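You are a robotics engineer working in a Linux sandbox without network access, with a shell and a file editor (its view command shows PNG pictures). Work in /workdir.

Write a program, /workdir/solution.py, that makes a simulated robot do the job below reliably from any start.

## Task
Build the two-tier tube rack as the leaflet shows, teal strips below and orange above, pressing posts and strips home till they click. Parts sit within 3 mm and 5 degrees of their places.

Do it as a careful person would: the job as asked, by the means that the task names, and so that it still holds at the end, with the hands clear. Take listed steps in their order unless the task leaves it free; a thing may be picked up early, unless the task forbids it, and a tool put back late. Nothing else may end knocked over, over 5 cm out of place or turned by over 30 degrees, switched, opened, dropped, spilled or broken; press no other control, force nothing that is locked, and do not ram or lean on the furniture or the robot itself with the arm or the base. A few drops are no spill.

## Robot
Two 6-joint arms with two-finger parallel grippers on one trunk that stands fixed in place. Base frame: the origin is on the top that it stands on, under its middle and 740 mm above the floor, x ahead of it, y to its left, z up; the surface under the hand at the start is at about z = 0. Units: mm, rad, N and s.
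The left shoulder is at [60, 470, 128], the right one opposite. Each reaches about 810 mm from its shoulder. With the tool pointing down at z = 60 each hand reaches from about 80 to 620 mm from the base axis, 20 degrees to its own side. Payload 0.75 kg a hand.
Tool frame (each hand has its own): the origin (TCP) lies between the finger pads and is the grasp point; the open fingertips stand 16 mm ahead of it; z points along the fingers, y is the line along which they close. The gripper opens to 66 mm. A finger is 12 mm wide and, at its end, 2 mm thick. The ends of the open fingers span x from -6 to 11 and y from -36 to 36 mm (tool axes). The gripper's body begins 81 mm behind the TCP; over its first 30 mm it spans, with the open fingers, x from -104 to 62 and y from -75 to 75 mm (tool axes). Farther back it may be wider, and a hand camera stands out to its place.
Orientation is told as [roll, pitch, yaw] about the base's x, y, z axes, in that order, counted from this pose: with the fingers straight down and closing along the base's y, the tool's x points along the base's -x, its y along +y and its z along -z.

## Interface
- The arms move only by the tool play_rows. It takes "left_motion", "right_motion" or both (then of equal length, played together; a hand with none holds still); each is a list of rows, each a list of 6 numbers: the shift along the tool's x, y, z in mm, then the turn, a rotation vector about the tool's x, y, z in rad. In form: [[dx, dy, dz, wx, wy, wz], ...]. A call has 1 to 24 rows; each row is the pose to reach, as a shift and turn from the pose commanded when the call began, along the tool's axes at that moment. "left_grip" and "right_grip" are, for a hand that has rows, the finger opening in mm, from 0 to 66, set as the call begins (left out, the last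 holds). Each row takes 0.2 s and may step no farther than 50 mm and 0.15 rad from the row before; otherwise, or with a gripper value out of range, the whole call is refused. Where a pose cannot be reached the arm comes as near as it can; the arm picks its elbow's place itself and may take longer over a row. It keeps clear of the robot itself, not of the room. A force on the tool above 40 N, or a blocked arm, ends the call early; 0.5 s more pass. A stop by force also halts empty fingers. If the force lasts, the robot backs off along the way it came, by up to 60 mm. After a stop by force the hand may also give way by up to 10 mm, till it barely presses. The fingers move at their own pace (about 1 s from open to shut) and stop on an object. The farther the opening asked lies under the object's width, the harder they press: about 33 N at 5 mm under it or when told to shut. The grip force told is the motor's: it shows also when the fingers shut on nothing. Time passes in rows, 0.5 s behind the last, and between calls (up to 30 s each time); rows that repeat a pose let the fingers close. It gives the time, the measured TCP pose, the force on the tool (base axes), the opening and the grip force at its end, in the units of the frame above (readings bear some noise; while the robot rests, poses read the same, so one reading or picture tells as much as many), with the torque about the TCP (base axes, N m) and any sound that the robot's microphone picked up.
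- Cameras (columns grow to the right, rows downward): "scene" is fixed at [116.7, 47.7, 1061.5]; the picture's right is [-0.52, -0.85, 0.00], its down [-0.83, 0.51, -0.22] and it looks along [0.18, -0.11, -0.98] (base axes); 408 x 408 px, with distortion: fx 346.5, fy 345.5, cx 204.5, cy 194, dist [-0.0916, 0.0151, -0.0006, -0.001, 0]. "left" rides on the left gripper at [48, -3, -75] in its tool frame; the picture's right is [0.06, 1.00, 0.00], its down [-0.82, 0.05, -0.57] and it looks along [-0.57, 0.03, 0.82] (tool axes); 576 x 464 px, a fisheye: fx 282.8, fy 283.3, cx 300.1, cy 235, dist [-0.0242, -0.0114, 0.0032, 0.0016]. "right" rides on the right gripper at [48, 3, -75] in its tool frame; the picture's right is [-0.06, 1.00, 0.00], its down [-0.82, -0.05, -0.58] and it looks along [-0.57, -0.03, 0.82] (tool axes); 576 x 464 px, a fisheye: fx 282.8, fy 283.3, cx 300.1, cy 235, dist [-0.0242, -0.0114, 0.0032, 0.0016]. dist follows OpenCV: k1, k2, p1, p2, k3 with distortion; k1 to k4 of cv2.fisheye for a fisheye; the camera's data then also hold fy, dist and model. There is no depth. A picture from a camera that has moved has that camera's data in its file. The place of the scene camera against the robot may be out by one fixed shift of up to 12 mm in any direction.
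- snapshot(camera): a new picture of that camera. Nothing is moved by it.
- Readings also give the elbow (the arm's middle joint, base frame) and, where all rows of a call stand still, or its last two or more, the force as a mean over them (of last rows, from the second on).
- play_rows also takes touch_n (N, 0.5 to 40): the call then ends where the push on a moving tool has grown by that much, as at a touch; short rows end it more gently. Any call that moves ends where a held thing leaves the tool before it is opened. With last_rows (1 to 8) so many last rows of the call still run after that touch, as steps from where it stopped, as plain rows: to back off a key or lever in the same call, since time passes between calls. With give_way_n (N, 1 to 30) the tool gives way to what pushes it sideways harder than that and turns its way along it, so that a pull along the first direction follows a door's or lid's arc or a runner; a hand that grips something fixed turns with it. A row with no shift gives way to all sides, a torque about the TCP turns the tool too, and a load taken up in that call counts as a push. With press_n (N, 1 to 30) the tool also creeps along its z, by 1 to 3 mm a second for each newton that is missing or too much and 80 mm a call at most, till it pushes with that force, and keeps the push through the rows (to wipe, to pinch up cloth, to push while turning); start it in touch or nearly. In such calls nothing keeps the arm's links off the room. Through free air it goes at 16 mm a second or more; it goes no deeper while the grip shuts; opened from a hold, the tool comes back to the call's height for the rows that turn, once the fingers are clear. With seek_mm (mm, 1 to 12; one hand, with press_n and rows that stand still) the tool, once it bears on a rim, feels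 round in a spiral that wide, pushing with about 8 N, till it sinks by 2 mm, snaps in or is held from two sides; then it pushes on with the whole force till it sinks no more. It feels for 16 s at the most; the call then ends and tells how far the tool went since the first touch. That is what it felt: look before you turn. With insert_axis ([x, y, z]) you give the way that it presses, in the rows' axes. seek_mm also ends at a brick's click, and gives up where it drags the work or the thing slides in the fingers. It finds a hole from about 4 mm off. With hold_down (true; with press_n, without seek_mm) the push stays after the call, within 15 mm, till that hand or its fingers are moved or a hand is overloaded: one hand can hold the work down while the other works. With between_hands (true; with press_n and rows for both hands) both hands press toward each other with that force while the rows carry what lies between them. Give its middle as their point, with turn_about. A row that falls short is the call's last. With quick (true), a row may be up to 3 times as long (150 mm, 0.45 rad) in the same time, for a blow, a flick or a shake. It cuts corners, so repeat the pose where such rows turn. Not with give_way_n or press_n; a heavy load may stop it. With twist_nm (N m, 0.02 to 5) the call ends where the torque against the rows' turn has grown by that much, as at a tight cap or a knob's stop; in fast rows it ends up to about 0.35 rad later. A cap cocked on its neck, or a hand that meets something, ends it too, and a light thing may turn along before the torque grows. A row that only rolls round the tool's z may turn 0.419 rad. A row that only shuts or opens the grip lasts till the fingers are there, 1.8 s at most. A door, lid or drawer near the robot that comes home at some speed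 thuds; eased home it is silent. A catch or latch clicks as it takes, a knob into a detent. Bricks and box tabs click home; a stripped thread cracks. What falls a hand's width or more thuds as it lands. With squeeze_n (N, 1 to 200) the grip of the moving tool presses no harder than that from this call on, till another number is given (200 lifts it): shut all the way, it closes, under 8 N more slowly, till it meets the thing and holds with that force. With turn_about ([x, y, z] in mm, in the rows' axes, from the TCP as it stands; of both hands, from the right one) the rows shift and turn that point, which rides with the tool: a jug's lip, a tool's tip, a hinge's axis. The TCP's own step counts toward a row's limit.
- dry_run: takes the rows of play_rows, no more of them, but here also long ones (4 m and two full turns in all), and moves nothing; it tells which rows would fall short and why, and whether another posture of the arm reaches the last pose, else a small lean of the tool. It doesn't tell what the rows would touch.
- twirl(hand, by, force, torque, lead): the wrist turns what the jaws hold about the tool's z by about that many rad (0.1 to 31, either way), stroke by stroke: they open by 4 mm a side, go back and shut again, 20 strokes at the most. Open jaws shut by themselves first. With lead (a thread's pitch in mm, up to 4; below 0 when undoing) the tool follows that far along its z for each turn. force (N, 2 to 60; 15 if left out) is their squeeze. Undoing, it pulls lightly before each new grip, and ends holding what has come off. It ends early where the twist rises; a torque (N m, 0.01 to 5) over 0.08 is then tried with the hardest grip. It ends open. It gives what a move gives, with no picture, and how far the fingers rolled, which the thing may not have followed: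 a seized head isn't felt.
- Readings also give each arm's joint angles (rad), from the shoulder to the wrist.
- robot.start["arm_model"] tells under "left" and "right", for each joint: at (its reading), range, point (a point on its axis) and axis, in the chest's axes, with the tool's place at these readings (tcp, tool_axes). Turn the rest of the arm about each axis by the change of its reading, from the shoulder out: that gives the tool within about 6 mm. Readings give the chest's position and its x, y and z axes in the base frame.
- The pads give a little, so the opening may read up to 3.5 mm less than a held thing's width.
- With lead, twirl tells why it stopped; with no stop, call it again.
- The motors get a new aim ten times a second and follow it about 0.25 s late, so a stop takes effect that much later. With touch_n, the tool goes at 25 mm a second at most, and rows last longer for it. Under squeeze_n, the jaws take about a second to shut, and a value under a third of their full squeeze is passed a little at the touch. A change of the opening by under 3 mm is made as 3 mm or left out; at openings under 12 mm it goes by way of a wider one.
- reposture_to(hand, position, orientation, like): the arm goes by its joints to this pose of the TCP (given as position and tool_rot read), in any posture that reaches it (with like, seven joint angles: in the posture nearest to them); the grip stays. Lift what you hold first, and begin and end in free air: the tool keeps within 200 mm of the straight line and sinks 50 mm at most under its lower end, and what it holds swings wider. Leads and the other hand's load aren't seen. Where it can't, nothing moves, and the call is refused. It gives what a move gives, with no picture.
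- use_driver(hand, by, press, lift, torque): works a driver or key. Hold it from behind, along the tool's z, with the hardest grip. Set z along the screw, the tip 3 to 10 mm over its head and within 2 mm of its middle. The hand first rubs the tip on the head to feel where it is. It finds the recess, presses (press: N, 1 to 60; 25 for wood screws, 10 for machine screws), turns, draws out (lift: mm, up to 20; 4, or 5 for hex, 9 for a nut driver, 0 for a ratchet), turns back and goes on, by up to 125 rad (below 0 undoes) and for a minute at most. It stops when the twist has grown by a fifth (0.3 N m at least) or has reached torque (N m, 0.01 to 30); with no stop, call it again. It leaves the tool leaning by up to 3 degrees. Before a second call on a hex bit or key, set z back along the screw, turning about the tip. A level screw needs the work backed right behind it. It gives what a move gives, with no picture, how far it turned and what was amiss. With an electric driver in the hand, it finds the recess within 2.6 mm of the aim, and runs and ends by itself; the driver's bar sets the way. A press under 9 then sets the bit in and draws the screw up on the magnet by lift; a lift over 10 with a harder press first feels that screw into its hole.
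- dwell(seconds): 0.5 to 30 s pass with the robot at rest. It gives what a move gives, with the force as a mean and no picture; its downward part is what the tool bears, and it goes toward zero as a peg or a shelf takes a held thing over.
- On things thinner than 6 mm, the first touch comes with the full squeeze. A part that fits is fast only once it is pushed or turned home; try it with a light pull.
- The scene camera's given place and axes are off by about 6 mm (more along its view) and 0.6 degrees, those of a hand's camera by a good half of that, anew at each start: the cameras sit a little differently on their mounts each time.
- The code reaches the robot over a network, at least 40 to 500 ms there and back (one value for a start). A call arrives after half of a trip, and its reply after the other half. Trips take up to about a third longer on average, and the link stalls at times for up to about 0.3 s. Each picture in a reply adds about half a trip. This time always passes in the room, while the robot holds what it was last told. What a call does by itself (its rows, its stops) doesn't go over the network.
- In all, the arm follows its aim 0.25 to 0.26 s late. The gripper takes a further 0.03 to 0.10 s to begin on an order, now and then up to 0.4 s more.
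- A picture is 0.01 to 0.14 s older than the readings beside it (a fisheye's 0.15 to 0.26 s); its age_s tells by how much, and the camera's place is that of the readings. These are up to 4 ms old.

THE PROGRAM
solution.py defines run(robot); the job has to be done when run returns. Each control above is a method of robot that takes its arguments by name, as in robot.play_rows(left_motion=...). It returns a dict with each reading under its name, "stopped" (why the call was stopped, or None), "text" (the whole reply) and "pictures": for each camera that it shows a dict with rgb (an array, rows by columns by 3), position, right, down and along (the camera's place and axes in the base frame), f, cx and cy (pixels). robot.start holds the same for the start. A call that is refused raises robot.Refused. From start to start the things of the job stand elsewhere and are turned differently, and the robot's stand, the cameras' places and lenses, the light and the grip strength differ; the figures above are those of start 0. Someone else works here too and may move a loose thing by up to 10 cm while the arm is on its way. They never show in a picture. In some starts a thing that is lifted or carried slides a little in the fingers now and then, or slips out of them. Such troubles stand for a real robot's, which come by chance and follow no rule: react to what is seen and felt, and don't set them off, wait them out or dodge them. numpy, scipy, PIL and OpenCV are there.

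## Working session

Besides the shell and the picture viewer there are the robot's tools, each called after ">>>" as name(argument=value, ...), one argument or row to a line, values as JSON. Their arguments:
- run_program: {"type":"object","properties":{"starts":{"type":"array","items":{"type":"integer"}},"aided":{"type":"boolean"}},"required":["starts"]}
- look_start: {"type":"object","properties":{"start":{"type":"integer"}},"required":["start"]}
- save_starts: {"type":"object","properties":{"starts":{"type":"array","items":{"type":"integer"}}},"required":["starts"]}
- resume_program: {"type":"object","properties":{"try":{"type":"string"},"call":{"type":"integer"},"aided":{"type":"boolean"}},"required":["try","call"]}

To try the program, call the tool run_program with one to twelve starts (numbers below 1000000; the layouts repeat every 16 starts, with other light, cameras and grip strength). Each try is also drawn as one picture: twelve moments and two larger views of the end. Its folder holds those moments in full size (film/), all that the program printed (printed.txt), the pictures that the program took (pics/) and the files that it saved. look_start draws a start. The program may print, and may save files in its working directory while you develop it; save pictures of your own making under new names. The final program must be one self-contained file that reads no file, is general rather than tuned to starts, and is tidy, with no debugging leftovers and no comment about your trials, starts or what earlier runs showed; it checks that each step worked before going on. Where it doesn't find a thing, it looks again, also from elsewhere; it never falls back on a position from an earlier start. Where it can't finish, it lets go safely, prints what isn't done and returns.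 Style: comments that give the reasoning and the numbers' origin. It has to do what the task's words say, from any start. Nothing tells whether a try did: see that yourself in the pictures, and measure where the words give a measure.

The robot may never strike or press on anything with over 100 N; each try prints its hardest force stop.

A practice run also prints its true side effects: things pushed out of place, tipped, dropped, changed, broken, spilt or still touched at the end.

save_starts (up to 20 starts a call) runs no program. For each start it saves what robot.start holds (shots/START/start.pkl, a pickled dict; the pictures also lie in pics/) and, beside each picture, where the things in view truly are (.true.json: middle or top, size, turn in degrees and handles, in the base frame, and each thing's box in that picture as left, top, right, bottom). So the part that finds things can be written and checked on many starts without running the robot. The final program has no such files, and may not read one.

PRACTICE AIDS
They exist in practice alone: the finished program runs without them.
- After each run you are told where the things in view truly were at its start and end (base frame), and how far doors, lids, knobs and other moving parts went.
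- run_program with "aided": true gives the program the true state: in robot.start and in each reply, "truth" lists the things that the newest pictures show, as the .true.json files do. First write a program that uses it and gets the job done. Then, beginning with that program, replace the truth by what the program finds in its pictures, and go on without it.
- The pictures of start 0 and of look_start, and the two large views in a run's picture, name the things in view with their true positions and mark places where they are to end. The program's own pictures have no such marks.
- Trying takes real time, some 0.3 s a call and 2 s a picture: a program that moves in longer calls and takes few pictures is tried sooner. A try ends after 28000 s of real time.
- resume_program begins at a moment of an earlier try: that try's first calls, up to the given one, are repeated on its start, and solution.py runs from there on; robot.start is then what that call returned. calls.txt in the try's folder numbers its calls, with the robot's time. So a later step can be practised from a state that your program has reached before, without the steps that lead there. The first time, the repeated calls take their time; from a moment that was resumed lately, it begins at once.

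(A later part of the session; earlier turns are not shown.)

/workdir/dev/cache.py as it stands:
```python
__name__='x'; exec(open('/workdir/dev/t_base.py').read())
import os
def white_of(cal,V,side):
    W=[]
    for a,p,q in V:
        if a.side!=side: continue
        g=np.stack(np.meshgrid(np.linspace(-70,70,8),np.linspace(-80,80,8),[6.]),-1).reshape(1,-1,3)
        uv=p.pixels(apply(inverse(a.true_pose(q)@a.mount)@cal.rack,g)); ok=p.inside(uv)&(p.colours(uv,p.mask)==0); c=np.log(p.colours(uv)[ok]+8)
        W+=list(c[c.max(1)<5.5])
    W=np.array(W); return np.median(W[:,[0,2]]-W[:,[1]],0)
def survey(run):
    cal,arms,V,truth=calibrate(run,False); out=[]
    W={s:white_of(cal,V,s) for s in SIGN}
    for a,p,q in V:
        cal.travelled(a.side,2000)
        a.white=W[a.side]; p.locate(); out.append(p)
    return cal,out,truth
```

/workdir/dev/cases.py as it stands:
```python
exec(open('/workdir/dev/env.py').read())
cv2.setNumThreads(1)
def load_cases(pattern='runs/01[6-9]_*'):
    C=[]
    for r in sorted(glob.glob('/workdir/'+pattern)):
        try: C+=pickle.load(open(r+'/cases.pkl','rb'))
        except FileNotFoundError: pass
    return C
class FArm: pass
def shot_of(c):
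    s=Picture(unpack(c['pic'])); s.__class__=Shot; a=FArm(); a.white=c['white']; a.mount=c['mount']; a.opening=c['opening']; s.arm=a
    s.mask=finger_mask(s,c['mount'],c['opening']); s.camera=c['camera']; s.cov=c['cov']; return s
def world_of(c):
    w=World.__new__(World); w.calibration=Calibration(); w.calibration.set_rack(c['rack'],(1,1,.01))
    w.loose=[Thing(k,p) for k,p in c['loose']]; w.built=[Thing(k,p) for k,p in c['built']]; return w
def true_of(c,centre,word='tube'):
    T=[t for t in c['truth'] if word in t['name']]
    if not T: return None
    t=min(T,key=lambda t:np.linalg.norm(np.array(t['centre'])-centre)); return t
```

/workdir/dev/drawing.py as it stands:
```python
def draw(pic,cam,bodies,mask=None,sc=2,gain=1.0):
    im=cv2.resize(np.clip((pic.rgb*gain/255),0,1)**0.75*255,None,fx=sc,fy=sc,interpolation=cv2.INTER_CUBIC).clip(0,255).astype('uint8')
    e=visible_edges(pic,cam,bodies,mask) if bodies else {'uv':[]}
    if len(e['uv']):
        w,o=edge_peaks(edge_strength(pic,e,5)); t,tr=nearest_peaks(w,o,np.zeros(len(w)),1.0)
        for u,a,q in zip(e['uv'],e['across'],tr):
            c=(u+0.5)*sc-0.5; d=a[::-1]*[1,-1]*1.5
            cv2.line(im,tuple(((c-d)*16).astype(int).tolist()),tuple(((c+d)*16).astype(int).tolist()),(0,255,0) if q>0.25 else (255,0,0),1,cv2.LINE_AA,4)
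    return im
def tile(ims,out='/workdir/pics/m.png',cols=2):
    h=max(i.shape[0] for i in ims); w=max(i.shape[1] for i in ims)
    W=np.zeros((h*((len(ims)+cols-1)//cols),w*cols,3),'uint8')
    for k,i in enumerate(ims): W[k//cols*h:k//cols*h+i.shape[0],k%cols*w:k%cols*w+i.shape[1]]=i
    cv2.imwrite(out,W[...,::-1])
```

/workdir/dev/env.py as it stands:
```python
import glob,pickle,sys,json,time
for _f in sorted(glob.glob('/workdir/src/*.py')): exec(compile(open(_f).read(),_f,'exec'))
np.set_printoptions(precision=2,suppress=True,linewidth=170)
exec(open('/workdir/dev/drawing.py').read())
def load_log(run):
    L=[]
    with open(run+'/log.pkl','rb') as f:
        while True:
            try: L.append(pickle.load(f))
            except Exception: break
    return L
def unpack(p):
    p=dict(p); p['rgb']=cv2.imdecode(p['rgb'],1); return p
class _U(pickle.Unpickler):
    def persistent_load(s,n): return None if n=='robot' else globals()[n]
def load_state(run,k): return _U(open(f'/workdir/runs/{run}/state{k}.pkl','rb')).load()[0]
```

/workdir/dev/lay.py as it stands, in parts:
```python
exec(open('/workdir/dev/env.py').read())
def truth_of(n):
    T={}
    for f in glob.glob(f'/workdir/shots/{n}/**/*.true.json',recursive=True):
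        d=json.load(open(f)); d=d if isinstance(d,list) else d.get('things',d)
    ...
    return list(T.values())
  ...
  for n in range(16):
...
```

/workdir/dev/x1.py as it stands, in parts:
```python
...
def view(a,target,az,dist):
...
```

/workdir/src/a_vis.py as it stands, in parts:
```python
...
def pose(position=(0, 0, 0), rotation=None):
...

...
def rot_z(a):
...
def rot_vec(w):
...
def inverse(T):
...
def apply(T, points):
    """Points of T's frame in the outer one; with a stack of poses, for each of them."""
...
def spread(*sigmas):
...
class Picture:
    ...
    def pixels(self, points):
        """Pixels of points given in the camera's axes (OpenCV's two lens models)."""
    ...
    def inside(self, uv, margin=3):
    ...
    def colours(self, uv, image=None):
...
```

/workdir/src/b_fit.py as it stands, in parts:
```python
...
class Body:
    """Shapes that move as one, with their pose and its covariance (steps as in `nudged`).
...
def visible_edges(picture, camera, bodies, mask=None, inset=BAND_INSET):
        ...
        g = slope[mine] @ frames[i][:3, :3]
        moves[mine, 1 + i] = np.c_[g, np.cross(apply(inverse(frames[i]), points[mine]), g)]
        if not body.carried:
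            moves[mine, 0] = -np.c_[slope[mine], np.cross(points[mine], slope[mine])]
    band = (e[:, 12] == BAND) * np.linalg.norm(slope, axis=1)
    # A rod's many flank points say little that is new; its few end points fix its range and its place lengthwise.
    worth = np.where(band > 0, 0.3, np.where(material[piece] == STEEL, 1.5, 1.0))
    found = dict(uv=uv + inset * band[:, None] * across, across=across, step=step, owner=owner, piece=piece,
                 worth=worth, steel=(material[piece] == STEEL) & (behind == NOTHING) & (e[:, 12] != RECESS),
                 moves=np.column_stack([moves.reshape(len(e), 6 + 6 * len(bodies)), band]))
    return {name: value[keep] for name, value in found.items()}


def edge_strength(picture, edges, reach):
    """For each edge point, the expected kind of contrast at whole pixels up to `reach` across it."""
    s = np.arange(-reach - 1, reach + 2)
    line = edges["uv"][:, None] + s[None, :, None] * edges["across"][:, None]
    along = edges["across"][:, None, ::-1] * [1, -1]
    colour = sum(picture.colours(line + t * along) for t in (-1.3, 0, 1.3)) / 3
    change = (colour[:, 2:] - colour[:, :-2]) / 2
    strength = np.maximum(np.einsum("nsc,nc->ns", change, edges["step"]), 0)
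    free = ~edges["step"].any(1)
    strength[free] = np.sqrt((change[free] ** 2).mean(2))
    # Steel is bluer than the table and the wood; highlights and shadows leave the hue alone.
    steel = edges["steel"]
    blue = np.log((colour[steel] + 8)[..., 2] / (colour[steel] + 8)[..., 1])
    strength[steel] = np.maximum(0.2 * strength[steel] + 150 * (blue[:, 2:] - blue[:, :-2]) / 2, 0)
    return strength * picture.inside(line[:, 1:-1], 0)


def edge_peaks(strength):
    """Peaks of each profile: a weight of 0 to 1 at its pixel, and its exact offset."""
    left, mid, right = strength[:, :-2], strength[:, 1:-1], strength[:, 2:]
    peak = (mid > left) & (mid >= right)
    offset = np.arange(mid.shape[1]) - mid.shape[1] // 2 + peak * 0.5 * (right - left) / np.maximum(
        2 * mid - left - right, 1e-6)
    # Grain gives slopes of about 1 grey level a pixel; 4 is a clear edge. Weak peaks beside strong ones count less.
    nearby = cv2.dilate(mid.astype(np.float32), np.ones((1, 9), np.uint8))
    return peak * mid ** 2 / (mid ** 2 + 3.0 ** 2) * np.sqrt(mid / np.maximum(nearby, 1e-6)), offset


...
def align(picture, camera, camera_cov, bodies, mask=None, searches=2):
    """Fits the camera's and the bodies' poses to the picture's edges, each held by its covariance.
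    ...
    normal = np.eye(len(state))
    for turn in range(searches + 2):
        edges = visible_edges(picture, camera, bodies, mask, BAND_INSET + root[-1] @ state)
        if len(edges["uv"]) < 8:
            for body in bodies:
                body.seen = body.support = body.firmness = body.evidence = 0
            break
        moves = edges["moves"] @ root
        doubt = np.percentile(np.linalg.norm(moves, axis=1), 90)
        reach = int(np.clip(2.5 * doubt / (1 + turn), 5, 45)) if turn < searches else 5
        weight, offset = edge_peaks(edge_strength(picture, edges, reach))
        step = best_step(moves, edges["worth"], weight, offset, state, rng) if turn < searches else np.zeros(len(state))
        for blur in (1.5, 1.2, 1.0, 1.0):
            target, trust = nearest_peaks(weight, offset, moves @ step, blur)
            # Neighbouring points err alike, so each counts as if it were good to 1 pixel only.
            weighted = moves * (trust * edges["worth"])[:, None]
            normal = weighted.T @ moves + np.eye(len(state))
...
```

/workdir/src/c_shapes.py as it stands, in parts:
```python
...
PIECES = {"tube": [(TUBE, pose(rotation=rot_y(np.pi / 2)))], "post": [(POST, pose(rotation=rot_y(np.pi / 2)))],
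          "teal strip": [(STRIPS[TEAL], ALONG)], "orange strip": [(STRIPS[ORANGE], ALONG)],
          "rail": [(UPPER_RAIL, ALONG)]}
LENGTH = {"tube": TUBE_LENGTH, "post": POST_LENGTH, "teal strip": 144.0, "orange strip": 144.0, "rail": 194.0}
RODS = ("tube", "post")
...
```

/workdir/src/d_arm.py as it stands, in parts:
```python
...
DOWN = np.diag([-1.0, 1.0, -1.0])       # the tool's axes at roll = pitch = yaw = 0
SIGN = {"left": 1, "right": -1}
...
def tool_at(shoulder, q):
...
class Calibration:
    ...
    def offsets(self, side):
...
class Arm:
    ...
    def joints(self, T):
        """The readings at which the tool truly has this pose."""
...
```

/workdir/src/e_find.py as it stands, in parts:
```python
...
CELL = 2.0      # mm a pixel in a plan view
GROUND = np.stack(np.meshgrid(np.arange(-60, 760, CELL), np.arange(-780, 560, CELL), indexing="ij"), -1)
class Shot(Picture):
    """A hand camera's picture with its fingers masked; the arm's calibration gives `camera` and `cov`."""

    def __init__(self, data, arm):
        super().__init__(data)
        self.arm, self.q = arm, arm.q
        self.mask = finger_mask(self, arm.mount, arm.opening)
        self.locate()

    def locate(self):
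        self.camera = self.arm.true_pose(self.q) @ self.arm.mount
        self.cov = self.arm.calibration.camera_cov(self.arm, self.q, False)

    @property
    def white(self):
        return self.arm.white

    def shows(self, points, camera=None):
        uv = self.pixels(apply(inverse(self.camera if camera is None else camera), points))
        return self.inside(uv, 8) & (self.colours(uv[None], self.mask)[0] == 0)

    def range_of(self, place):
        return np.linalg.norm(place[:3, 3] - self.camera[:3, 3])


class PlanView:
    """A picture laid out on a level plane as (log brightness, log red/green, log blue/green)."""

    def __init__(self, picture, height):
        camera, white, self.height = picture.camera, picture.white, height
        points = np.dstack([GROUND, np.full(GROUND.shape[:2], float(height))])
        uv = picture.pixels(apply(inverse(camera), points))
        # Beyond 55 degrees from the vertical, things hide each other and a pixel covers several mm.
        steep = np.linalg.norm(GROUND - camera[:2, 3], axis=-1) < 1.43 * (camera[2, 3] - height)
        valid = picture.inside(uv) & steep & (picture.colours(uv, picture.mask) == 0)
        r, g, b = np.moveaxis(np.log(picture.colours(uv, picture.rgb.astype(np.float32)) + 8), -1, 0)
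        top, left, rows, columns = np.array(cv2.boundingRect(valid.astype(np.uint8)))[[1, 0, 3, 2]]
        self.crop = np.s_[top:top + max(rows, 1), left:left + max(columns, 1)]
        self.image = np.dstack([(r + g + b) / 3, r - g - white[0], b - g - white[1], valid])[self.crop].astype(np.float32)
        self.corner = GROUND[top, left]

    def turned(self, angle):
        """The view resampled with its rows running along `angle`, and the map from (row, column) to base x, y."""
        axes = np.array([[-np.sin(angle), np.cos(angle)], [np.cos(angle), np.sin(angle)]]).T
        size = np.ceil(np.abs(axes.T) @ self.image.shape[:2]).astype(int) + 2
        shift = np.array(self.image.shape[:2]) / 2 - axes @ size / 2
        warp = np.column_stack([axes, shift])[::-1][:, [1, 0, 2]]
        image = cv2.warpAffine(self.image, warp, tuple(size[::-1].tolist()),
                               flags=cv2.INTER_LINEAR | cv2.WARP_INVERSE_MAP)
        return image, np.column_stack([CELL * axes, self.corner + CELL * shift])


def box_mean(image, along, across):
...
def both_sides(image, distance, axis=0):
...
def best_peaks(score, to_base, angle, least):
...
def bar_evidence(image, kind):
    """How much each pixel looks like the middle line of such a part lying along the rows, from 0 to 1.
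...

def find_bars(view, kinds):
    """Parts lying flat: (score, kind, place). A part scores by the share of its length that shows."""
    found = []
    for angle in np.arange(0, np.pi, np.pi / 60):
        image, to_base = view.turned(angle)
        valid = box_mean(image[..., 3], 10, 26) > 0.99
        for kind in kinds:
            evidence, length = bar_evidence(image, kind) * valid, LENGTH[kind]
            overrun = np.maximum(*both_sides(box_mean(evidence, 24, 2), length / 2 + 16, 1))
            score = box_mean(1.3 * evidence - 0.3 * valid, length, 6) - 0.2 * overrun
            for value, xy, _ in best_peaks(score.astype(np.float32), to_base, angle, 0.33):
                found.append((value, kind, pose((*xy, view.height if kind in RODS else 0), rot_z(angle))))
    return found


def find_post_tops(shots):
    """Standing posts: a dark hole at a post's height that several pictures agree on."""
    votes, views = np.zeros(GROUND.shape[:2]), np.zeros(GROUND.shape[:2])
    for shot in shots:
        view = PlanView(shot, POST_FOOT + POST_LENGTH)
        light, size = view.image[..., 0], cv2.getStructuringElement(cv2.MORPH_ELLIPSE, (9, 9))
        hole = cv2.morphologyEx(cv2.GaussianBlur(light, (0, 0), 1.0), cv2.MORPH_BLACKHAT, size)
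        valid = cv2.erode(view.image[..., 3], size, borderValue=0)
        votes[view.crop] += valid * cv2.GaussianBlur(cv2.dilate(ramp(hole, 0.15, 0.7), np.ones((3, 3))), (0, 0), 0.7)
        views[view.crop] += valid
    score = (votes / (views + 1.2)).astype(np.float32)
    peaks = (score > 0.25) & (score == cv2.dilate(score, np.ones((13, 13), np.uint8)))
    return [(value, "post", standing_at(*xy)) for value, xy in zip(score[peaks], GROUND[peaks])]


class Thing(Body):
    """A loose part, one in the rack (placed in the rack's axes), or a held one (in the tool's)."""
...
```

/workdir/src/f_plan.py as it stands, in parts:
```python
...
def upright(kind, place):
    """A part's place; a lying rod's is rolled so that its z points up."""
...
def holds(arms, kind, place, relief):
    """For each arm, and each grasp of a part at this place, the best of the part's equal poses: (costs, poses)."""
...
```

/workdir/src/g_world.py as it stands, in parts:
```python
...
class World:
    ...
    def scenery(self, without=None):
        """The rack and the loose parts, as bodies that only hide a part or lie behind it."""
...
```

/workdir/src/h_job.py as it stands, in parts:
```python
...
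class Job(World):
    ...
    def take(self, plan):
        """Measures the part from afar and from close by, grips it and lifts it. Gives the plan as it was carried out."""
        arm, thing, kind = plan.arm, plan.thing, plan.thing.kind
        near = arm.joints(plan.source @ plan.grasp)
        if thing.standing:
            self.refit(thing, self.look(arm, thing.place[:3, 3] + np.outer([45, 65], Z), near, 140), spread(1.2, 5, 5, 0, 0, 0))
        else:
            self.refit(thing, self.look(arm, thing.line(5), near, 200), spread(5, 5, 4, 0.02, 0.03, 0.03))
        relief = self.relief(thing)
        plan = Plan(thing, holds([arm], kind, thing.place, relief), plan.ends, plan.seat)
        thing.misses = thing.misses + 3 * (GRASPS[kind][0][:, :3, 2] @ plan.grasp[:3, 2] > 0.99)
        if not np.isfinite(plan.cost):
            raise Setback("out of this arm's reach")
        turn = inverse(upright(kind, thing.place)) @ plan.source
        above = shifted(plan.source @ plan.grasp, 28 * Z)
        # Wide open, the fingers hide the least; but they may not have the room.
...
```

```bash
cd /workdir; cp -r src src_v2; python3 - <<'E'
import re
p='src/b_fit.py'; s=open(p).read()
old=s[s.index('def edge_strength'):s.index('def edge_peaks')]
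new='''def edge_strength(picture, edges, reach):
    """For each edge point, the expected kind of contrast at whole pixels up to `reach` across it."""
    across = edges["across"][:, None]
    line = edges["uv"][:, None] + np.arange(-reach, reach + 1)[None, :, None] * across
    # The band on a steel flank fades over a millimetre or two, so from close by it is read on a coarser scale.
    size = np.maximum(edges["band"], 1)[:, None, None]
    outer, inner = [sum(picture.colours(line + size * (k * across + t * across[..., ::-1] * [1, -1]))
                        for t in (-1.3, 0, 1.3)) / 3 for k in (-1, 1)]
    change = (inner - outer) / 2
    strength = np.maximum(np.einsum("nsc,nc->ns", change, edges["step"]), 0)
    free = ~edges["step"].any(1)
    strength[free] = np.sqrt((change[free] ** 2).mean(2))
    # Steel is bluer than the table and the wood; highlights and shadows leave the hue alone.
    steel = edges["steel"]
    gain = np.log((inner[steel] + 8) / (outer[steel] + 8))
    strength[steel] = np.maximum(0.2 * strength[steel] + 75 * (gain[..., 2] - gain[..., 1]), 0)
    return strength * picture.inside(line, 0)


'''
s=s.replace(old,new).replace("worth=worth, steel=","worth=worth, band=band, steel=")
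open(p,'w').write(s)
E
cat > dev/v1.py <<'E'
import os
exec(open('/workdir/dev/cases.py').read().replace("exec(open('/workdir/dev/env.py').read())","exec(open('/workdir/dev/env.py').read().replace('/src/','/'+os.environ.get('SRC','src')+'/'))"))
C=[c for c in load_cases() if c['what']=='refit' and c['kind']=='tube']
R=[]
for c in C:
    w=world_of(c); shot=shot_of(c); thing=w.loose[c['index']]
    second=c['args'][0][0,0]<5
    cov=c['args'][0] if second else eval(os.environ.get('COV','spread(5, 5, 4, 0.02, 0.03, 0.03)'))
    trial=Thing('tube',upright('tube',thing.place),cov)
    align(shot,shot.camera,np.zeros((6,6)),[trial]+w.scenery(thing),shot.mask,3)
    p=trial.place; t=true_of(c,p[:3,3]); b=[t for t in c['truth'] if 'base' in t['name']]
    off=np.r_[c['rack'][:2,3]-b[0]['centre'][:2],0] if b else 0
    d=p[:3,3]-off-t['centre']; inc=np.degrees(np.arcsin(min((t['foot_top_z'][1]-t['foot_top_z'][0]-12)/220,1)))
    R.append((second,trial.support,trial.firmness,d@p[:3,0],d[2],abs(np.degrees(p[2,0]))-inc,int(c['run'][9:]),c['n']))
R=np.array(R)
for k in (0,1):
    r=R[R[:,0]==k]; print(k,len(r),'support',np.percentile(r[:,1],[0,5,20,50]),'firm',np.percentile(r[:,2],[0,5,20,50]),'z',r[:,4].mean().round(2),np.percentile(abs(r[:,4]),[50,80,95,100]),'inc',np.percentile(abs(r[:,5]),[50,80,95,100]))
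print(R[(R[:,0]==0)&((abs(R[:,4])>3)|(abs(R[:,5])>2)|(abs(R[:,3])>7)|(R[:,1]<0.6))][:,1:])
E
SRC=src_v2 python3 dev/v1.py | head -2; python3 dev/v1.py;  COV="spread(10,5,6,0.02,0.05,0.03)" python3 dev/v1.py
```

```text
0 75 support [0.43 0.55 0.61 0.73] firm [0.19 0.37 0.45 0.53] z 0.59 [0.96 2.22 3.7  8.94] inc [0.28 0.73 2.55 5.43]
1 70 support [0.29 0.45 0.57 0.7 ] firm [0.18 0.24 0.44 0.6 ] z 0.74 [0.95 2.22 4.23 8.84] inc [0.24 0.75 2.77 5.25]
0 75 support [0.52 0.58 0.67 0.73] firm [0.15 0.36 0.45 0.53] z 0.59 [ 0.91  1.71  3.74 11.32] inc [0.23 0.74 2.48 5.45]
1 70 support [0.3  0.51 0.63 0.75] firm [0.18 0.25 0.44 0.61] z 0.73 [0.95 2.19 4.03 8.68] inc [0.25 0.79 2.56 5.26]
[[  0.78   0.55   1.9   -3.06   2.62  11.   138.  ]
 [  0.79   0.69  23.68  -1.08   0.12  11.   554.  ]
 [  0.67   0.36  25.88  -0.33   0.13  11.   563.  ]
 [  0.52   0.5    1.26  -1.32   0.39  11.   626.  ]
 [  0.78   0.15 -10.     4.77   2.22  11.   638.  ]
 [  0.71   0.45   0.73  -3.69   0.56  36.   107.  ]
 [  0.57   0.44   2.72   0.52  -0.4   36.   159.  ]
 [  0.82   0.55   2.82  -3.29   2.43  42.    74.  ]
 [  0.55   0.52   0.74   0.37  -0.21   7.   721.  ]
 [  0.81   0.68   3.33  -3.53  -5.45   8.    80.  ]
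 [  0.66   0.36  -1.13  -1.19  -4.81   8.    90.  ]
 [  0.67   0.53   0.04   5.17  -4.29   8.   151.  ]
 [  0.58   0.38  -1.59  11.32   0.53   8.   213.  ]
 [  0.73   0.5   -4.34   3.87  -0.72   8.   228.  ]
 [  0.58   0.41   1.95   0.59   0.32   8.   269.  ]
 [  0.76   0.72  -1.16   3.64   1.02   8.   796.  ]]
0 75 support [0.5  0.58 0.67 0.73] firm [0.15 0.36 0.47 0.53] z 0.64 [1.06 2.01 4.76 8.25] inc [0.46 0.91 2.33 5.64]
1 70 support [0.3  0.51 0.63 0.75] firm [0.18 0.25 0.44 0.61] z 0.73 [0.95 2.19 4.03 8.68] inc [0.25 0.79 2.56 5.26]
[[  0.77   0.53   1.85  -2.88   2.56  11.   138.  ]
 [  0.76   0.67  23.39  -0.57   0.2   11.   554.  ]
 [  0.7    0.35  26.12  -0.88   0.2   11.   563.  ]
 [  0.5    0.48   1.24  -2.38   0.91  11.   626.  ]
 [  0.78   0.15 -10.35   4.67   2.23  11.   638.  ]
 [  0.57   0.54   2.14   1.85   0.58  12.   115.  ]
 [  0.77   0.49  -1.31  -3.17  -0.57  35.    44.  ]
 [  0.76   0.66  -0.24  -0.61  -2.06  36.    53.  ]
 [  0.52   0.42  -0.88   0.5    0.01  36.   144.  ]
 [  0.58   0.37   1.62  -4.48   0.76  36.   159.  ]
 [  0.82   0.55   2.76  -2.68   2.13  42.    74.  ]
 [  0.8    0.71  -0.89   6.27   0.43   7.   621.  ]
 [  0.55   0.52   0.85   0.77  -0.03   7.   721.  ]
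 [  0.8    0.68   3.54  -3.63  -5.64   8.    80.  ]
 [  0.66   0.31  -1.13  -0.03  -3.72   8.    90.  ]
 [  0.68   0.53  -0.05   4.98  -4.14   8.   151.  ]
 [  0.62   0.45  -2.28   8.25   0.13   8.   213.  ]
 [  0.72   0.5   -4.42   3.52  -0.95   8.   228.  ]
 [  0.59   0.41   1.94   0.56   0.31   8.   269.  ]
 [  0.75   0.71  -0.94   4.37   1.34   8.   796.  ]
 [  0.7    0.58  10.87   8.15   0.67   8.   822.  ]]
```

```bash
cd /workdir; cat > dev/v2.py <<'E'
exec(open('/workdir/dev/cases.py').read())
C={(int(c['run'][9:]),c['n']):c for c in load_cases() if c['what']=='refit' and c['kind']=='tube'}
ims=[]
for key in eval(sys.argv[1]):
    c=C[key]; shot=shot_of(c); p=upright('tube',c.get('after',c['place']))
    g=np.stack(np.meshgrid(np.arange(-150,150,1/3),np.arange(-18,18,1/3),[0]),-1)[:,:,0]
    uv=shot.pixels(apply(inverse(shot.camera)@p,g)); im=shot.colours(uv)
    l=np.log(cv2.blur(im,(9,3))+8); hue=np.clip(128+600*(l[...,2]-l[...,1]-c['white'][1]),0,255)
    im=np.clip(im/255,0,1)**0.75*255
    im=np.hstack([im,np.dstack([hue]*3)]).astype(np.uint8).copy()
    for o in (0,900):
        for x in (120,780): im[:12,x+o]=(255,0,0); im[-12:,x+o]=(255,0,0)
        for y in (36,72): im[y,o:o+25]=(255,0,0)
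    cv2.putText(im,str(key),(30,14),0,0.5,(255,255,0)); ims.append(im)
tile(ims,cols=1)
E
python3 dev/v2.py "[(11,138),(11,554),(11,638),(11,626),(36,107),(36,144),(36,46),(42,74),(8,80),(8,213),(8,253),(8,796),(7,721)]"
```

```text
(no output)
```

View /workdir/pics/m.png

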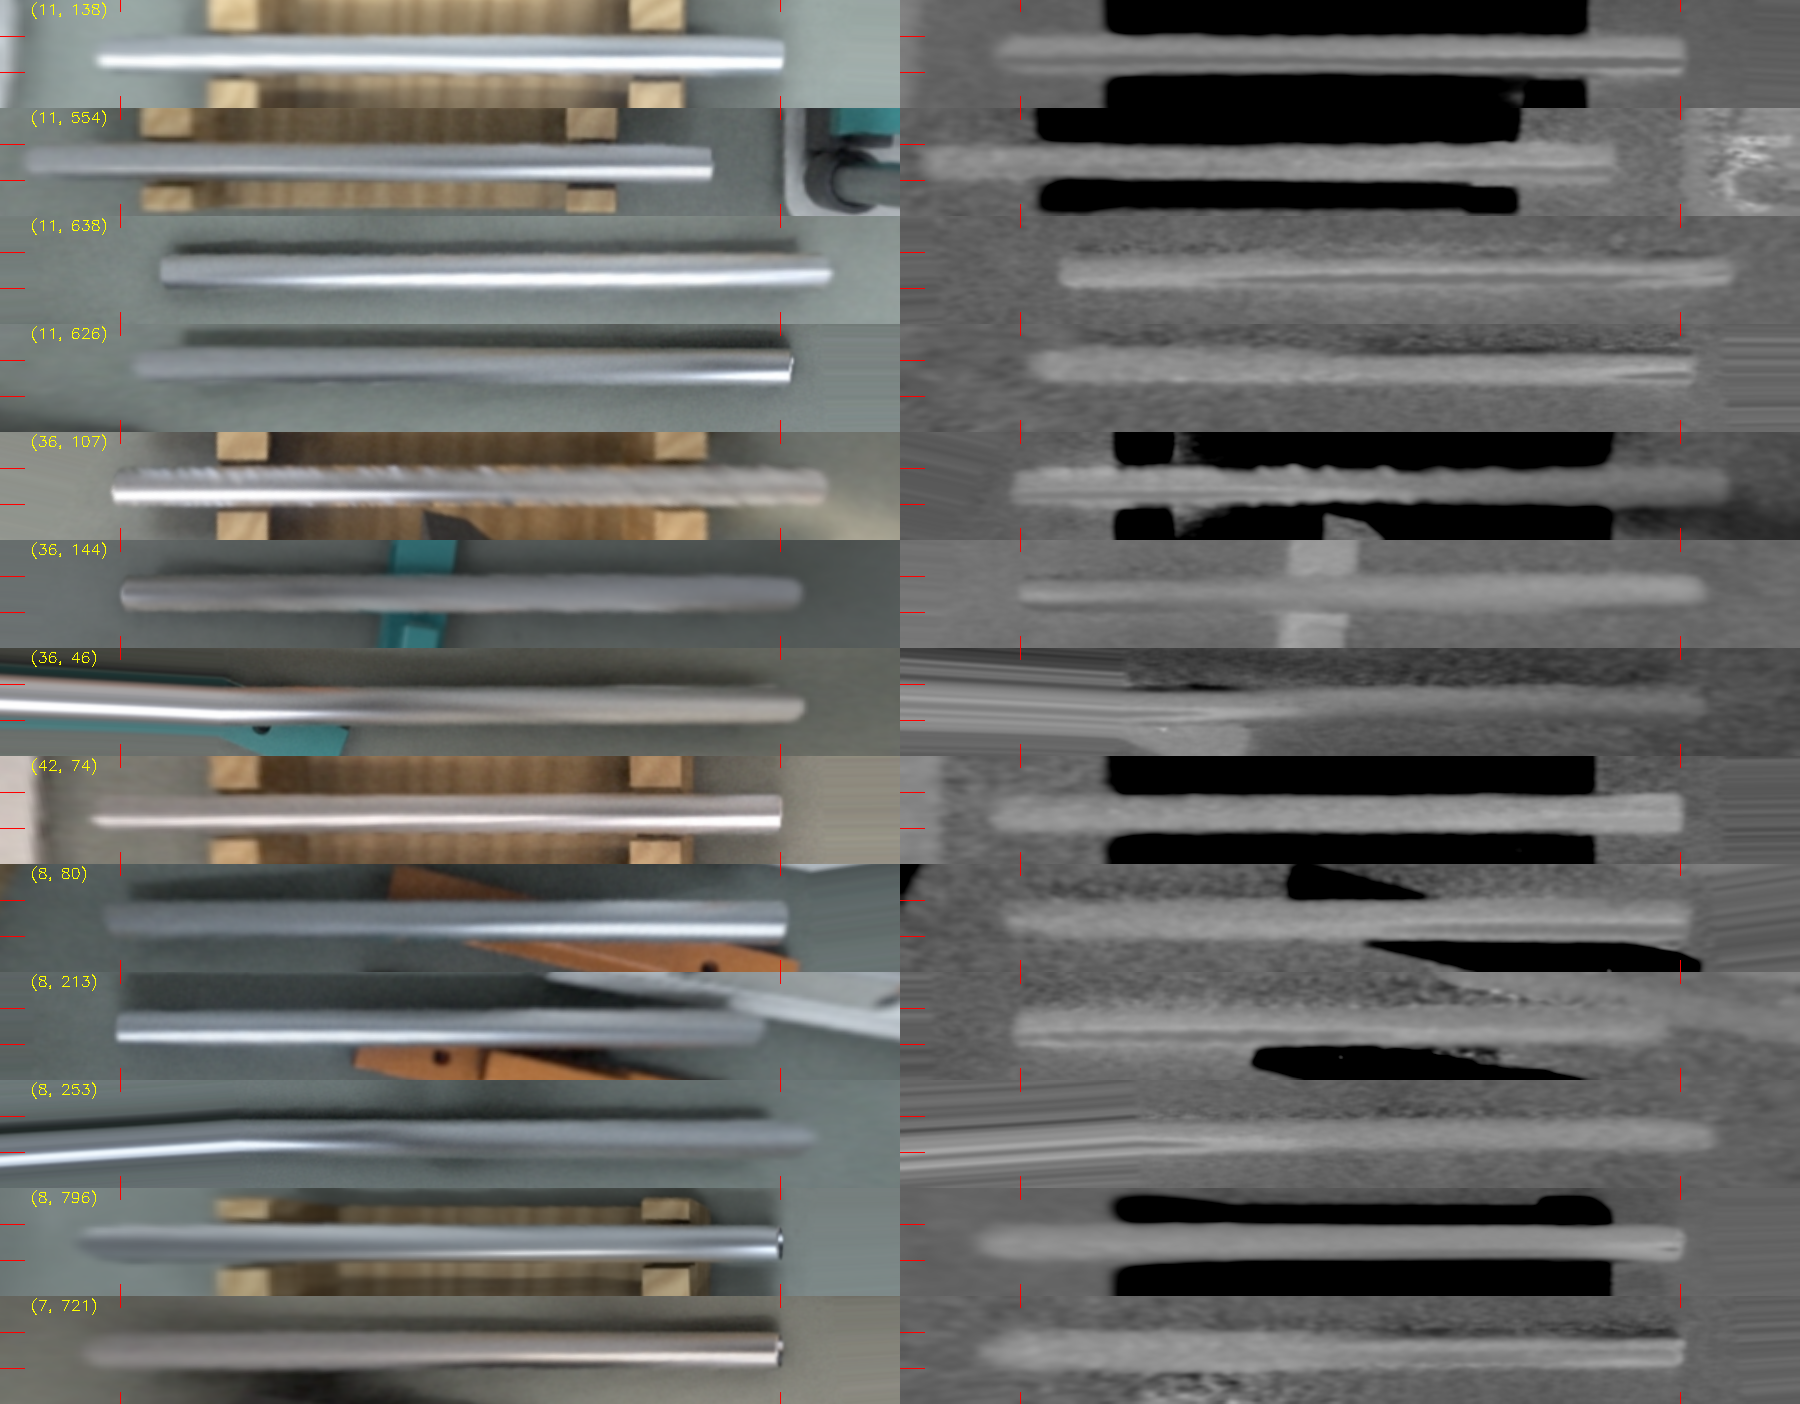

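```bash
cd /workdir; python3 - <<'E'
p='src/b_fit.py'; s=open(p).read()
s=s.replace("np.percentile(np.linalg.norm(moves, axis=1), 90)","np.percentile(np.linalg.norm(moves, axis=1), 98)")
open(p,'w').write(s)
E
COV="spread(10,4,5,0.02,0.04,0.03)" python3 dev/v1.py
```

```text
0 75 support [0.5  0.59 0.68 0.73] firm [0.15 0.37 0.47 0.53] z 0.57 [0.91 1.95 4.29 8.07] inc [0.31 0.75 2.4  5.7 ]
1 70 support [0.29 0.51 0.63 0.75] firm [0.18 0.25 0.45 0.62] z 0.74 [0.95 2.19 4.03 8.68] inc [0.25 0.76 2.56 5.25]
[[  0.77   0.53   1.89  -3.     2.62  11.   138.  ]
 [  0.78   0.68  23.57  -0.85   0.01  11.   554.  ]
 [  0.7    0.35  26.18  -0.91   0.14  11.   563.  ]
 [  0.5    0.48   1.25  -1.89   0.66  11.   626.  ]
 [  0.78   0.15 -10.68   4.72   1.94  11.   638.  ]
 [  0.76   0.52   0.1   -4.08   0.03  36.   107.  ]
 [  0.52   0.42  -0.94   0.45  -0.05  36.   144.  ]
 [  0.58   0.44   2.62   0.42  -0.5   36.   159.  ]
 [  0.82   0.55   2.79  -3.03   2.3   42.    74.  ]
 [  0.78   0.71  -1.02   5.77   0.21   7.   621.  ]
 [  0.55   0.52   0.79   0.57  -0.12   7.   721.  ]
 [  0.79   0.68   3.61  -3.68  -5.7    8.    80.  ]
 [  0.68   0.38  -1.15  -1.37  -4.58   8.    90.  ]
 [  0.68   0.53   0.16   5.3   -4.41   8.   151.  ]
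 [  0.72   0.5   -4.39   3.69  -0.84   8.   228.  ]
 [  0.59   0.41   1.94   0.53   0.29   8.   269.  ]
 [  0.75   0.71  -1.02   4.11   1.23   8.   796.  ]
 [  0.7    0.58  10.95   8.07   0.73   8.   822.  ]]
```

```bash
cd /workdir; python3 - <<'E'
exec(open('/workdir/dev/env.py').read())
for s in (7,8,11,12,35,42):
    job=load_state(f'016_start{s}',1)
    for arm in job.arms:
        k=SIGN[arm.side]; T=pose((190,450*k,10),rot_vec([0,0.3,0])@rot_z(1.4)@DOWN); q=arm.joints(T)
        print(s,arm.side,(tool_at(arm.shoulder,q)-T)[:3,3].round(1),(tool_at(arm.shoulder,q-arm.play[:,0])-T)[:3,3].round(1),np.degrees(job.calibration.offsets(arm.side)).round(1),round(arm.wall))
E
python3 dev/lay.py 2>/dev/null | head -5; cat dev/p1.py
```

```text
{'name': 'white rack base', 'centre': [405.0, -16.0, 20.0], 'size': [244.0, 208.0, 40.0], 'yaw': 175.0, 'tilt': 0, 'foot_top_z': [0.0, 40.0], 'box': [161, 98, 367, 305]} {'name': 'long bright tube', 'centre': [161.0, 139.0, 6.0], 'size': [220.0, 12.0, 12.0], 'yaw': -90.0, 'tilt': 0, 'foot_top_z': [0.0, 13.0], 'box': [314, -6, 510, 65]}
0 [405.0, -16.0] 175 sock R [442 568 603 701] L [462 609 613 730] rail R [521 632] L [534 668] loose rails [[431, 222], [430, -260]]
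1 [401.0, 17.0] -92 sock R [459 568 648 730] L [430 556 608 703] rail R [509 684] L [489 651] loose rails [[430, 286], [610, -269]]
2 [420.0, 5.0] -93 sock R [460 573 647 731] L [451 581 625 724] rail R [512 685] L [513 671] loose rails [[421, 264], [413, -251]]
3 [386.0, 9.0] -87 sock R [443 564 624 715] L [429 538 620 700] rail R [499 666] L [479 655] loose rails [[444, 280], [167, -238]]
__name__='x'; exec(open('/workdir/dev/cache.py').read())
import copy
def job_of(run):
    f=f'/tmp/job_{run[-2:]}.pkl'
    j=Job.__new__(Job); cal,shots,truth=survey(run)
    j.calibration=cal; j.arms=sorted({s.arm for s in shots},key=lambda a:a.side); j.arms[1].wall=212 if int(run[-2:])%16 in (6,15) else 112; j.rng=np.random.default_rng(1); j.loose,j.built=[],[]; j.busy=j.lost=None
    if os.path.exists(f): j.fixed,j.wood,L=pickle.load(open(f,'rb')); j.loose=[Thing(k,p) for k,p in L]
    else:
        j.fixed,j.wood=furniture([PlanView(s,0) for s in shots]); j.loose=j.list_things(shots,list(PIECES)); pickle.dump((j.fixed,j.wood,[(t.kind,t.place) for t in j.loose]),open(f,'wb'))
    return j
def say(*a): pass
def simulate(j):
    out=[]
    for kind,seats in STEPS:
        seats=list(seats); o=[]
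        while seats and j.stock(kind) and len(o)<8:
            try: p=j.choose(kind,seats)
            except Failed: o.append('FAIL'); break
            j.loose.remove(p.thing)
            lean=np.degrees(np.arccos(-(p.target@p.grasp)[2,2]))
            o.append(f"{p.arm.side[0]}{p.cost:.0f}"+(f'/{lean:.0f}' if kind=='post' else '')+('R' if p.seat is None else ''))
            if p.seat is None: j.loose.append(Thing(kind,p.target))
            else: j.built.append(Thing(kind,p.seat)); seats=[s for s in seats if s is not p.seat]
        out.append(kind[:2]+':'+' '.join(o)+(' MISSING' if seats else ''))
    return ' | '.join(out)
if len(sys.argv)>1:
  for n in sys.argv[1:]:
    j=job_of('runs/009_start'+n); t=time.process_time(); print(int(n)%16,simulate(j),round(time.process_time()-t),flush=True)Traceback (most recent call last):
  File "<stdin>", line 6, in <module>
OverflowError: cannot convert float infinity to integer
```

```bash
cd /workdir; python3 - <<'E'
exec(open('/workdir/dev/env.py').read())
for s in (7,8,11,12,35,42):
    job=load_state(f'016_start{s}',1)
    for arm in job.arms:
        k=SIGN[arm.side]; T=pose((190,450*k,10),rot_vec([0,0.3,0])@rot_z(1.4)@DOWN); q=arm.joints(T)
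        print(s,arm.side,(tool_at(arm.shoulder,q)-T)[:3,3].round(1),(tool_at(arm.shoulder,q-arm.play[:,0])-T)[:3,3].round(1),np.degrees(job.calibration.offsets(arm.side)).round(1),np.round(arm.wall))
import json
for s in range(16):
    f=sorted(glob.glob(f'shots/{s}/**/*scene*.true.json',recursive=True))
    T=json.load(open(f[0])); T=T if isinstance(T,list) else T.get('things',T)
    o=[]
    for t in T:
        if 'tube' in t['name'] or 'rail' in t['name']:
            c=np.array(t['centre']); r=min(np.hypot(c[0]-60,c[1]-470),np.hypot(c[0]-60,c[1]+470))
            if r<200 or r>600 or abs(c[1])>470: o.append((t['name'][-4:],c.astype(int).tolist(),int(t['yaw']),int(r)))
    print(s,o)
E
```

```text
7 left [-6.2  2.2  0.9] [-4.2  1.9  4.7] [-0.2  0.4 -0.5 -0.6 -1.1  3.9] inf
7 right [-0.6  6.8  1.1] [4.4 6.1 1.7] [ 0.8  0.1  0.3 -3.2 -0.8  0.7] 166.0
8 left [ 0.5  6.4 -1.1] [5.9 6.6 0.1] [ 0.9 -0.1  0.1 -3.  -0.3  0.8] inf
8 right [ 6.5 -0.9 -2.4] [ 8.7  1.7 -0.6] [-1.  -0.2  0.3  1.4  1.5 -2.9] 164.0
11 left [-3.   7.3 -1.1] [-2.1  7.6 -0.9] [ 0.7  0.2 -0.6 -3.1 -0.  -0.5] inf
11 right [ 2.5 10.6  0.3] [ 8.9 10.7  5. ] [ 1.3  0.2 -0.  -4.8  0.6 -1.4] 118.0
12 left [-2.3 -8.3 -0.4] [ 6.3 -9.1  5. ] [-0.6  0.5 -0.7  3.4  0.4  0. ] inf
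12 right [-7.4 -8.3  1.3] [-4.3 -9.4  1.9] [-0.5  0.  -0.2  2.8 -2.1 -0.7] 110.0
35 left [-8.7  6.9 -0.1] [-5.6  8.   0.5] [ 0.4  0.8 -0.7 -2.4 -1.7 -2. ] inf
35 right [-3.7  8.   0.6] [-2.7  8.9  1.8] [ 0.8  0.3 -0.2 -3.7 -0.7  1.9] 116.0
42 left [-5.9  3.1  0.5] [-3.4  2.9  0.3] [ 0.2 -0.1 -0.2 -1.1 -1.4  0.8] inf
42 right [-0.8  0.4  0.2] [-2.8  0.1  1.3] [-0.4 -0.3  0.2  0.  -0.5  0.2] 112.0
0 []
1 [('tube', [185, -384, 6], -84, 151)]
2 []
3 [('tube', [287, -499, 6], 169, 228)]
4 [('tube', [325, -519, 6], 7, 269)]
5 [('tube', [220, -360, 6], -94, 194)]
6 [('tube', [470, -566, 11], -97, 421), ('tube', [111, -294, 6], 37, 183), ('tube', [519, -476, 6], 87, 459)]
7 [('tube', [186, -453, 6], 80, 127)]
8 [('tube', [200, -418, 6], -95, 149)]
9 []
10 [('rail', [477, -3, 17], 153, 626)]
11 []
12 [('tube', [342, -493, 6], 175, 282)]
13 [('tube', [165, -300, 10], -169, 199), ('tube', [215, -456, 6], 91, 155)]
14 [('tube', [270, -526, 6], 21, 217)]
15 [('tube', [563, 90, 6], 94, 630), ('tube', [228, -622, 6], -167, 226), ('tube', [619, -482, 18], -139, 559)]
```

```bash
cd /workdir; python3 - <<'E'
p='src/e_find.py'; s=open(p).read()
old=s[s.index('class PlanView'):s.index('    def turned(self, angle)')]
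new='''class PlanView:
    """A picture laid out on a level plane."""

    def __init__(self, shot, height):
        self.height = height
        image = shot.laid_out(np.dstack([GROUND, np.full(GROUND.shape[:2], float(height))]))
        # Beyond 55 degrees from the vertical, things hide each other and a pixel covers several mm.
        image[..., 3] *= np.linalg.norm(GROUND - shot.camera[:2, 3], axis=-1) < 1.43 * (shot.camera[2, 3] - height)
        left, top, columns, rows = cv2.boundingRect(image[..., 3].astype(np.uint8))
        self.crop = np.s_[top:top + max(rows, 1), left:left + max(columns, 1)]
        self.image, self.corner = image[self.crop].copy(), GROUND[top, left]

'''
s=s.replace(old,new)
old=s[s.index('    @property\n    def white'):s.index('    def shows(self')]
new='''    def laid_out(self, points):
        """What it shows at a grid of points: log brightness, log red/green, log blue/green, and 1 where that holds."""
        uv, white = self.pixels(apply(inverse(self.camera), points)), self.arm.white
        r, g, b = np.moveaxis(np.log(self.colours(uv, self.rgb.astype(np.float32)) + 8), -1, 0)
        valid = self.inside(uv) & (self.colours(uv, self.mask) == 0)
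        return np.dstack([(r + g + b) / 3, r - g - white[0], b - g - white[1], valid]).astype(np.float32)

'''
s=s.replace(old,new)
s=s.replace('''    def shows(self, points, camera=None):
        uv = self.pixels(apply(inverse(self.camera if camera is None else camera), points))''','''    def shows(self, points):
        uv = self.pixels(apply(inverse(self.camera), points))''')
old=s[s.index('def find_bars'):s.index('def find_post_tops')]
new='''def bar_scores(image, kind):
    """For a part with its middle at each pixel: the share of its length that shows, and the share that is in view."""
    valid = (box_mean(image[..., 3], 10, 26) > 0.99).astype(np.float32)
    evidence, length = bar_evidence(image, kind) * valid, LENGTH[kind]
    overrun = np.maximum(*both_sides(box_mean(evidence, 24, 2), length / 2 + 16, 1))
    return (box_mean(1.3 * evidence - 0.3 * valid, length, 6) - 0.2 * overrun).astype(np.float32), box_mean(valid, length, 6)


def find_bars(view, kinds):
    """Parts lying flat: (score, kind, place)."""
    found = []
    for angle in np.arange(0, np.pi, np.pi / 60):
        image, to_base = view.turned(angle)
        for kind in kinds:
            for value, xy, _ in best_peaks(bar_scores(image, kind)[0], to_base, angle, 0.33):
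                found.append((value, kind, pose((*xy, view.height if kind in RODS else 0), rot_z(angle))))
    return found


def trace_bar(shot, kind, place, along, across):
    """The best place for a lying part within so many mm of this one, and the share of it that shows there."""
    x, y = np.meshgrid(np.arange(-220, 220.1, CELL), np.arange(-60, 60.1, CELL))
    score, in_view = bar_scores(shot.laid_out(apply(place, np.dstack([x, y, 0 * x + 8 * (kind not in RODS)]))), kind)
    near = (np.abs(x) <= along) & (np.abs(y) <= across)
    best = np.unravel_index(np.where(near, score - 2e-4 * np.hypot(x, y), -1).argmax(), x.shape)
    return place @ pose((x[best], y[best], 0)), score[best] / max(in_view[best], 0.2)


'''
s=s.replace(old,new)
open(p,'w').write(s)
E
cat > dev/v3.py <<'E'
exec(open('/workdir/dev/cases.py').read())
rng=np.random.default_rng(0)
A=load_cases()
for kind in ('tube','rail','teal strip','orange strip'):
  C=[c for c in A if c['what']=='refit' and c['kind']==kind and 'args' in c]
  R=[]
  for c in C:
    shot=shot_of(c); second=c['args'][0][0,0]<5; p=upright(kind,c.get('after',c['place']))
    if second: q,s=trace_bar(shot,kind,p,0,2)
    else: q,s=trace_bar(shot,kind,p@pose((rng.uniform(-20,20),rng.uniform(-5,5),0)),45,10)
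    d=(inverse(p)@q)[:2,3]
    s0=trace_bar(shot,kind,p@pose((0,rng.choice([-15,15]),0)),0,2)[1]
    R.append((second,s,s0,*d,int(c['run'][9:]),c['n']))
  R=np.array(R)
  for k in (0,1):
    r=R[R[:,0]==k]
    if len(r): print(kind,k,len(r),'present',np.percentile(r[:,1],[0,5,20,50]),'absent',np.percentile(r[:,2],[50,90,100]),'along',np.percentile(abs(r[:,3]),[50,90,100]),'across',np.percentile(abs(r[:,4]),[50,90,100]))
  print(R[(R[:,1]<0.4)|(abs(R[:,3])>7)])
E
python3 dev/v3.py
```

```text
tube 0 75 present [0.18 0.75 0.89 0.94] absent [-0.3  -0.26 -0.14] along [ 2.89  5.98 26.97] across [0.87 2.27 3.63]
tube 1 70 present [0.22 0.62 0.79 0.91] absent [-0.3  -0.29  0.01] along [0. 0. 0.] across [0. 2. 2.]
[[  0.     0.97  -0.3  -26.97  -0.37  11.   554.  ]
 [  0.     0.98  -0.3  -26.01   1.23  11.   563.  ]
 [  0.     0.94  -0.29  15.54   0.89  11.   638.  ]
 [  0.     0.18  -0.15  -2.23  -1.62  12.   115.  ]
 [  1.     0.22   0.01   0.     0.    12.   117.  ]
 [  0.     0.93  -0.26   8.58   0.67   8.    90.  ]]
rail 0 11 present [0.48 0.62 0.83 0.86] absent [-0.17  0.36  0.49] along [10.54 13.15 14.3 ] across [6.64 7.86 8.26]
rail 1 11 present [0.56 0.57 0.66 0.74] absent [-0.27  0.11  0.35] along [0. 0. 0.] across [2. 2. 2.]
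[[  0.     0.76   0.12   9.86   6.64  11.   470.  ]
 [  0.     0.84  -0.17 -11.28   2.11  12.   444.  ]
 [  0.     0.83  -0.3   14.3    6.9   12.   577.  ]
 [  0.     0.86  -0.3   13.15   2.97  42.   439.  ]
 [  0.     0.86  -0.3   10.54   7.03   7.   459.  ]
 [  0.     0.83  -0.09   8.55   5.65   7.   469.  ]
 [  0.     0.86   0.49  11.27   8.26   8.   594.  ]
 [  0.     0.88   0.36  11.25   7.86   8.   639.  ]]
teal strip 0 12 present [0.82 0.86 0.91 0.92] absent [0.12 0.12 0.13] along [0.56 1.28 1.57] across [0.71 1.08 1.2 ]
teal strip 1 12 present [0.82 0.85 0.88 0.91] absent [0.13 0.13 0.13] along [0. 0. 0.] across [0. 0. 0.]
[]
orange strip 0 2 present [0.71 0.71 0.72 0.73] absent [0.04 0.04 0.04] along [1.2  1.4  1.45] across [0.47 0.67 0.71]
orange strip 1 2 present [0.69 0.7  0.72 0.76] absent [0.06 0.08 0.08] along [0. 0. 0.] across [0. 0. 0.]
[]
```

```bash
cd /workdir; cat > dev/v4.py <<'E'
exec(open('/workdir/dev/cases.py').read())
A=[c for c in load_cases() if c['what']=='load' and c['kind']==sys.argv[1]]
first={}
ims=[];P=[]
for c in A:
    key=(c['run'],c['lid']); k=sum(1 for x in P if x==key); P.append(key)
    p=first.setdefault(key,c['place'] if sys.argv[1]=='tube' else c['after'])
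    if k==1 and len(ims)<12 and hash(c['n'])%3==0:
        shot=shot_of(c); b=Body(PIECES[c['kind']],inverse(c['mount'])@(p if sys.argv[1]=='tube' else c['after']),carried=True)
        im=draw(shot,shot.camera,[b]+world_of(c).scenery(),shot.mask,sc=1.5)[:,330:570].copy(); cv2.putText(im,c['run'][9:]+' '+str(c['n']),(5,15),0,0.5,(255,255,0)); ims.append(im)
tile(ims,cols=6)
E
python3 dev/v4.py tube
```

```text
(no output)
```

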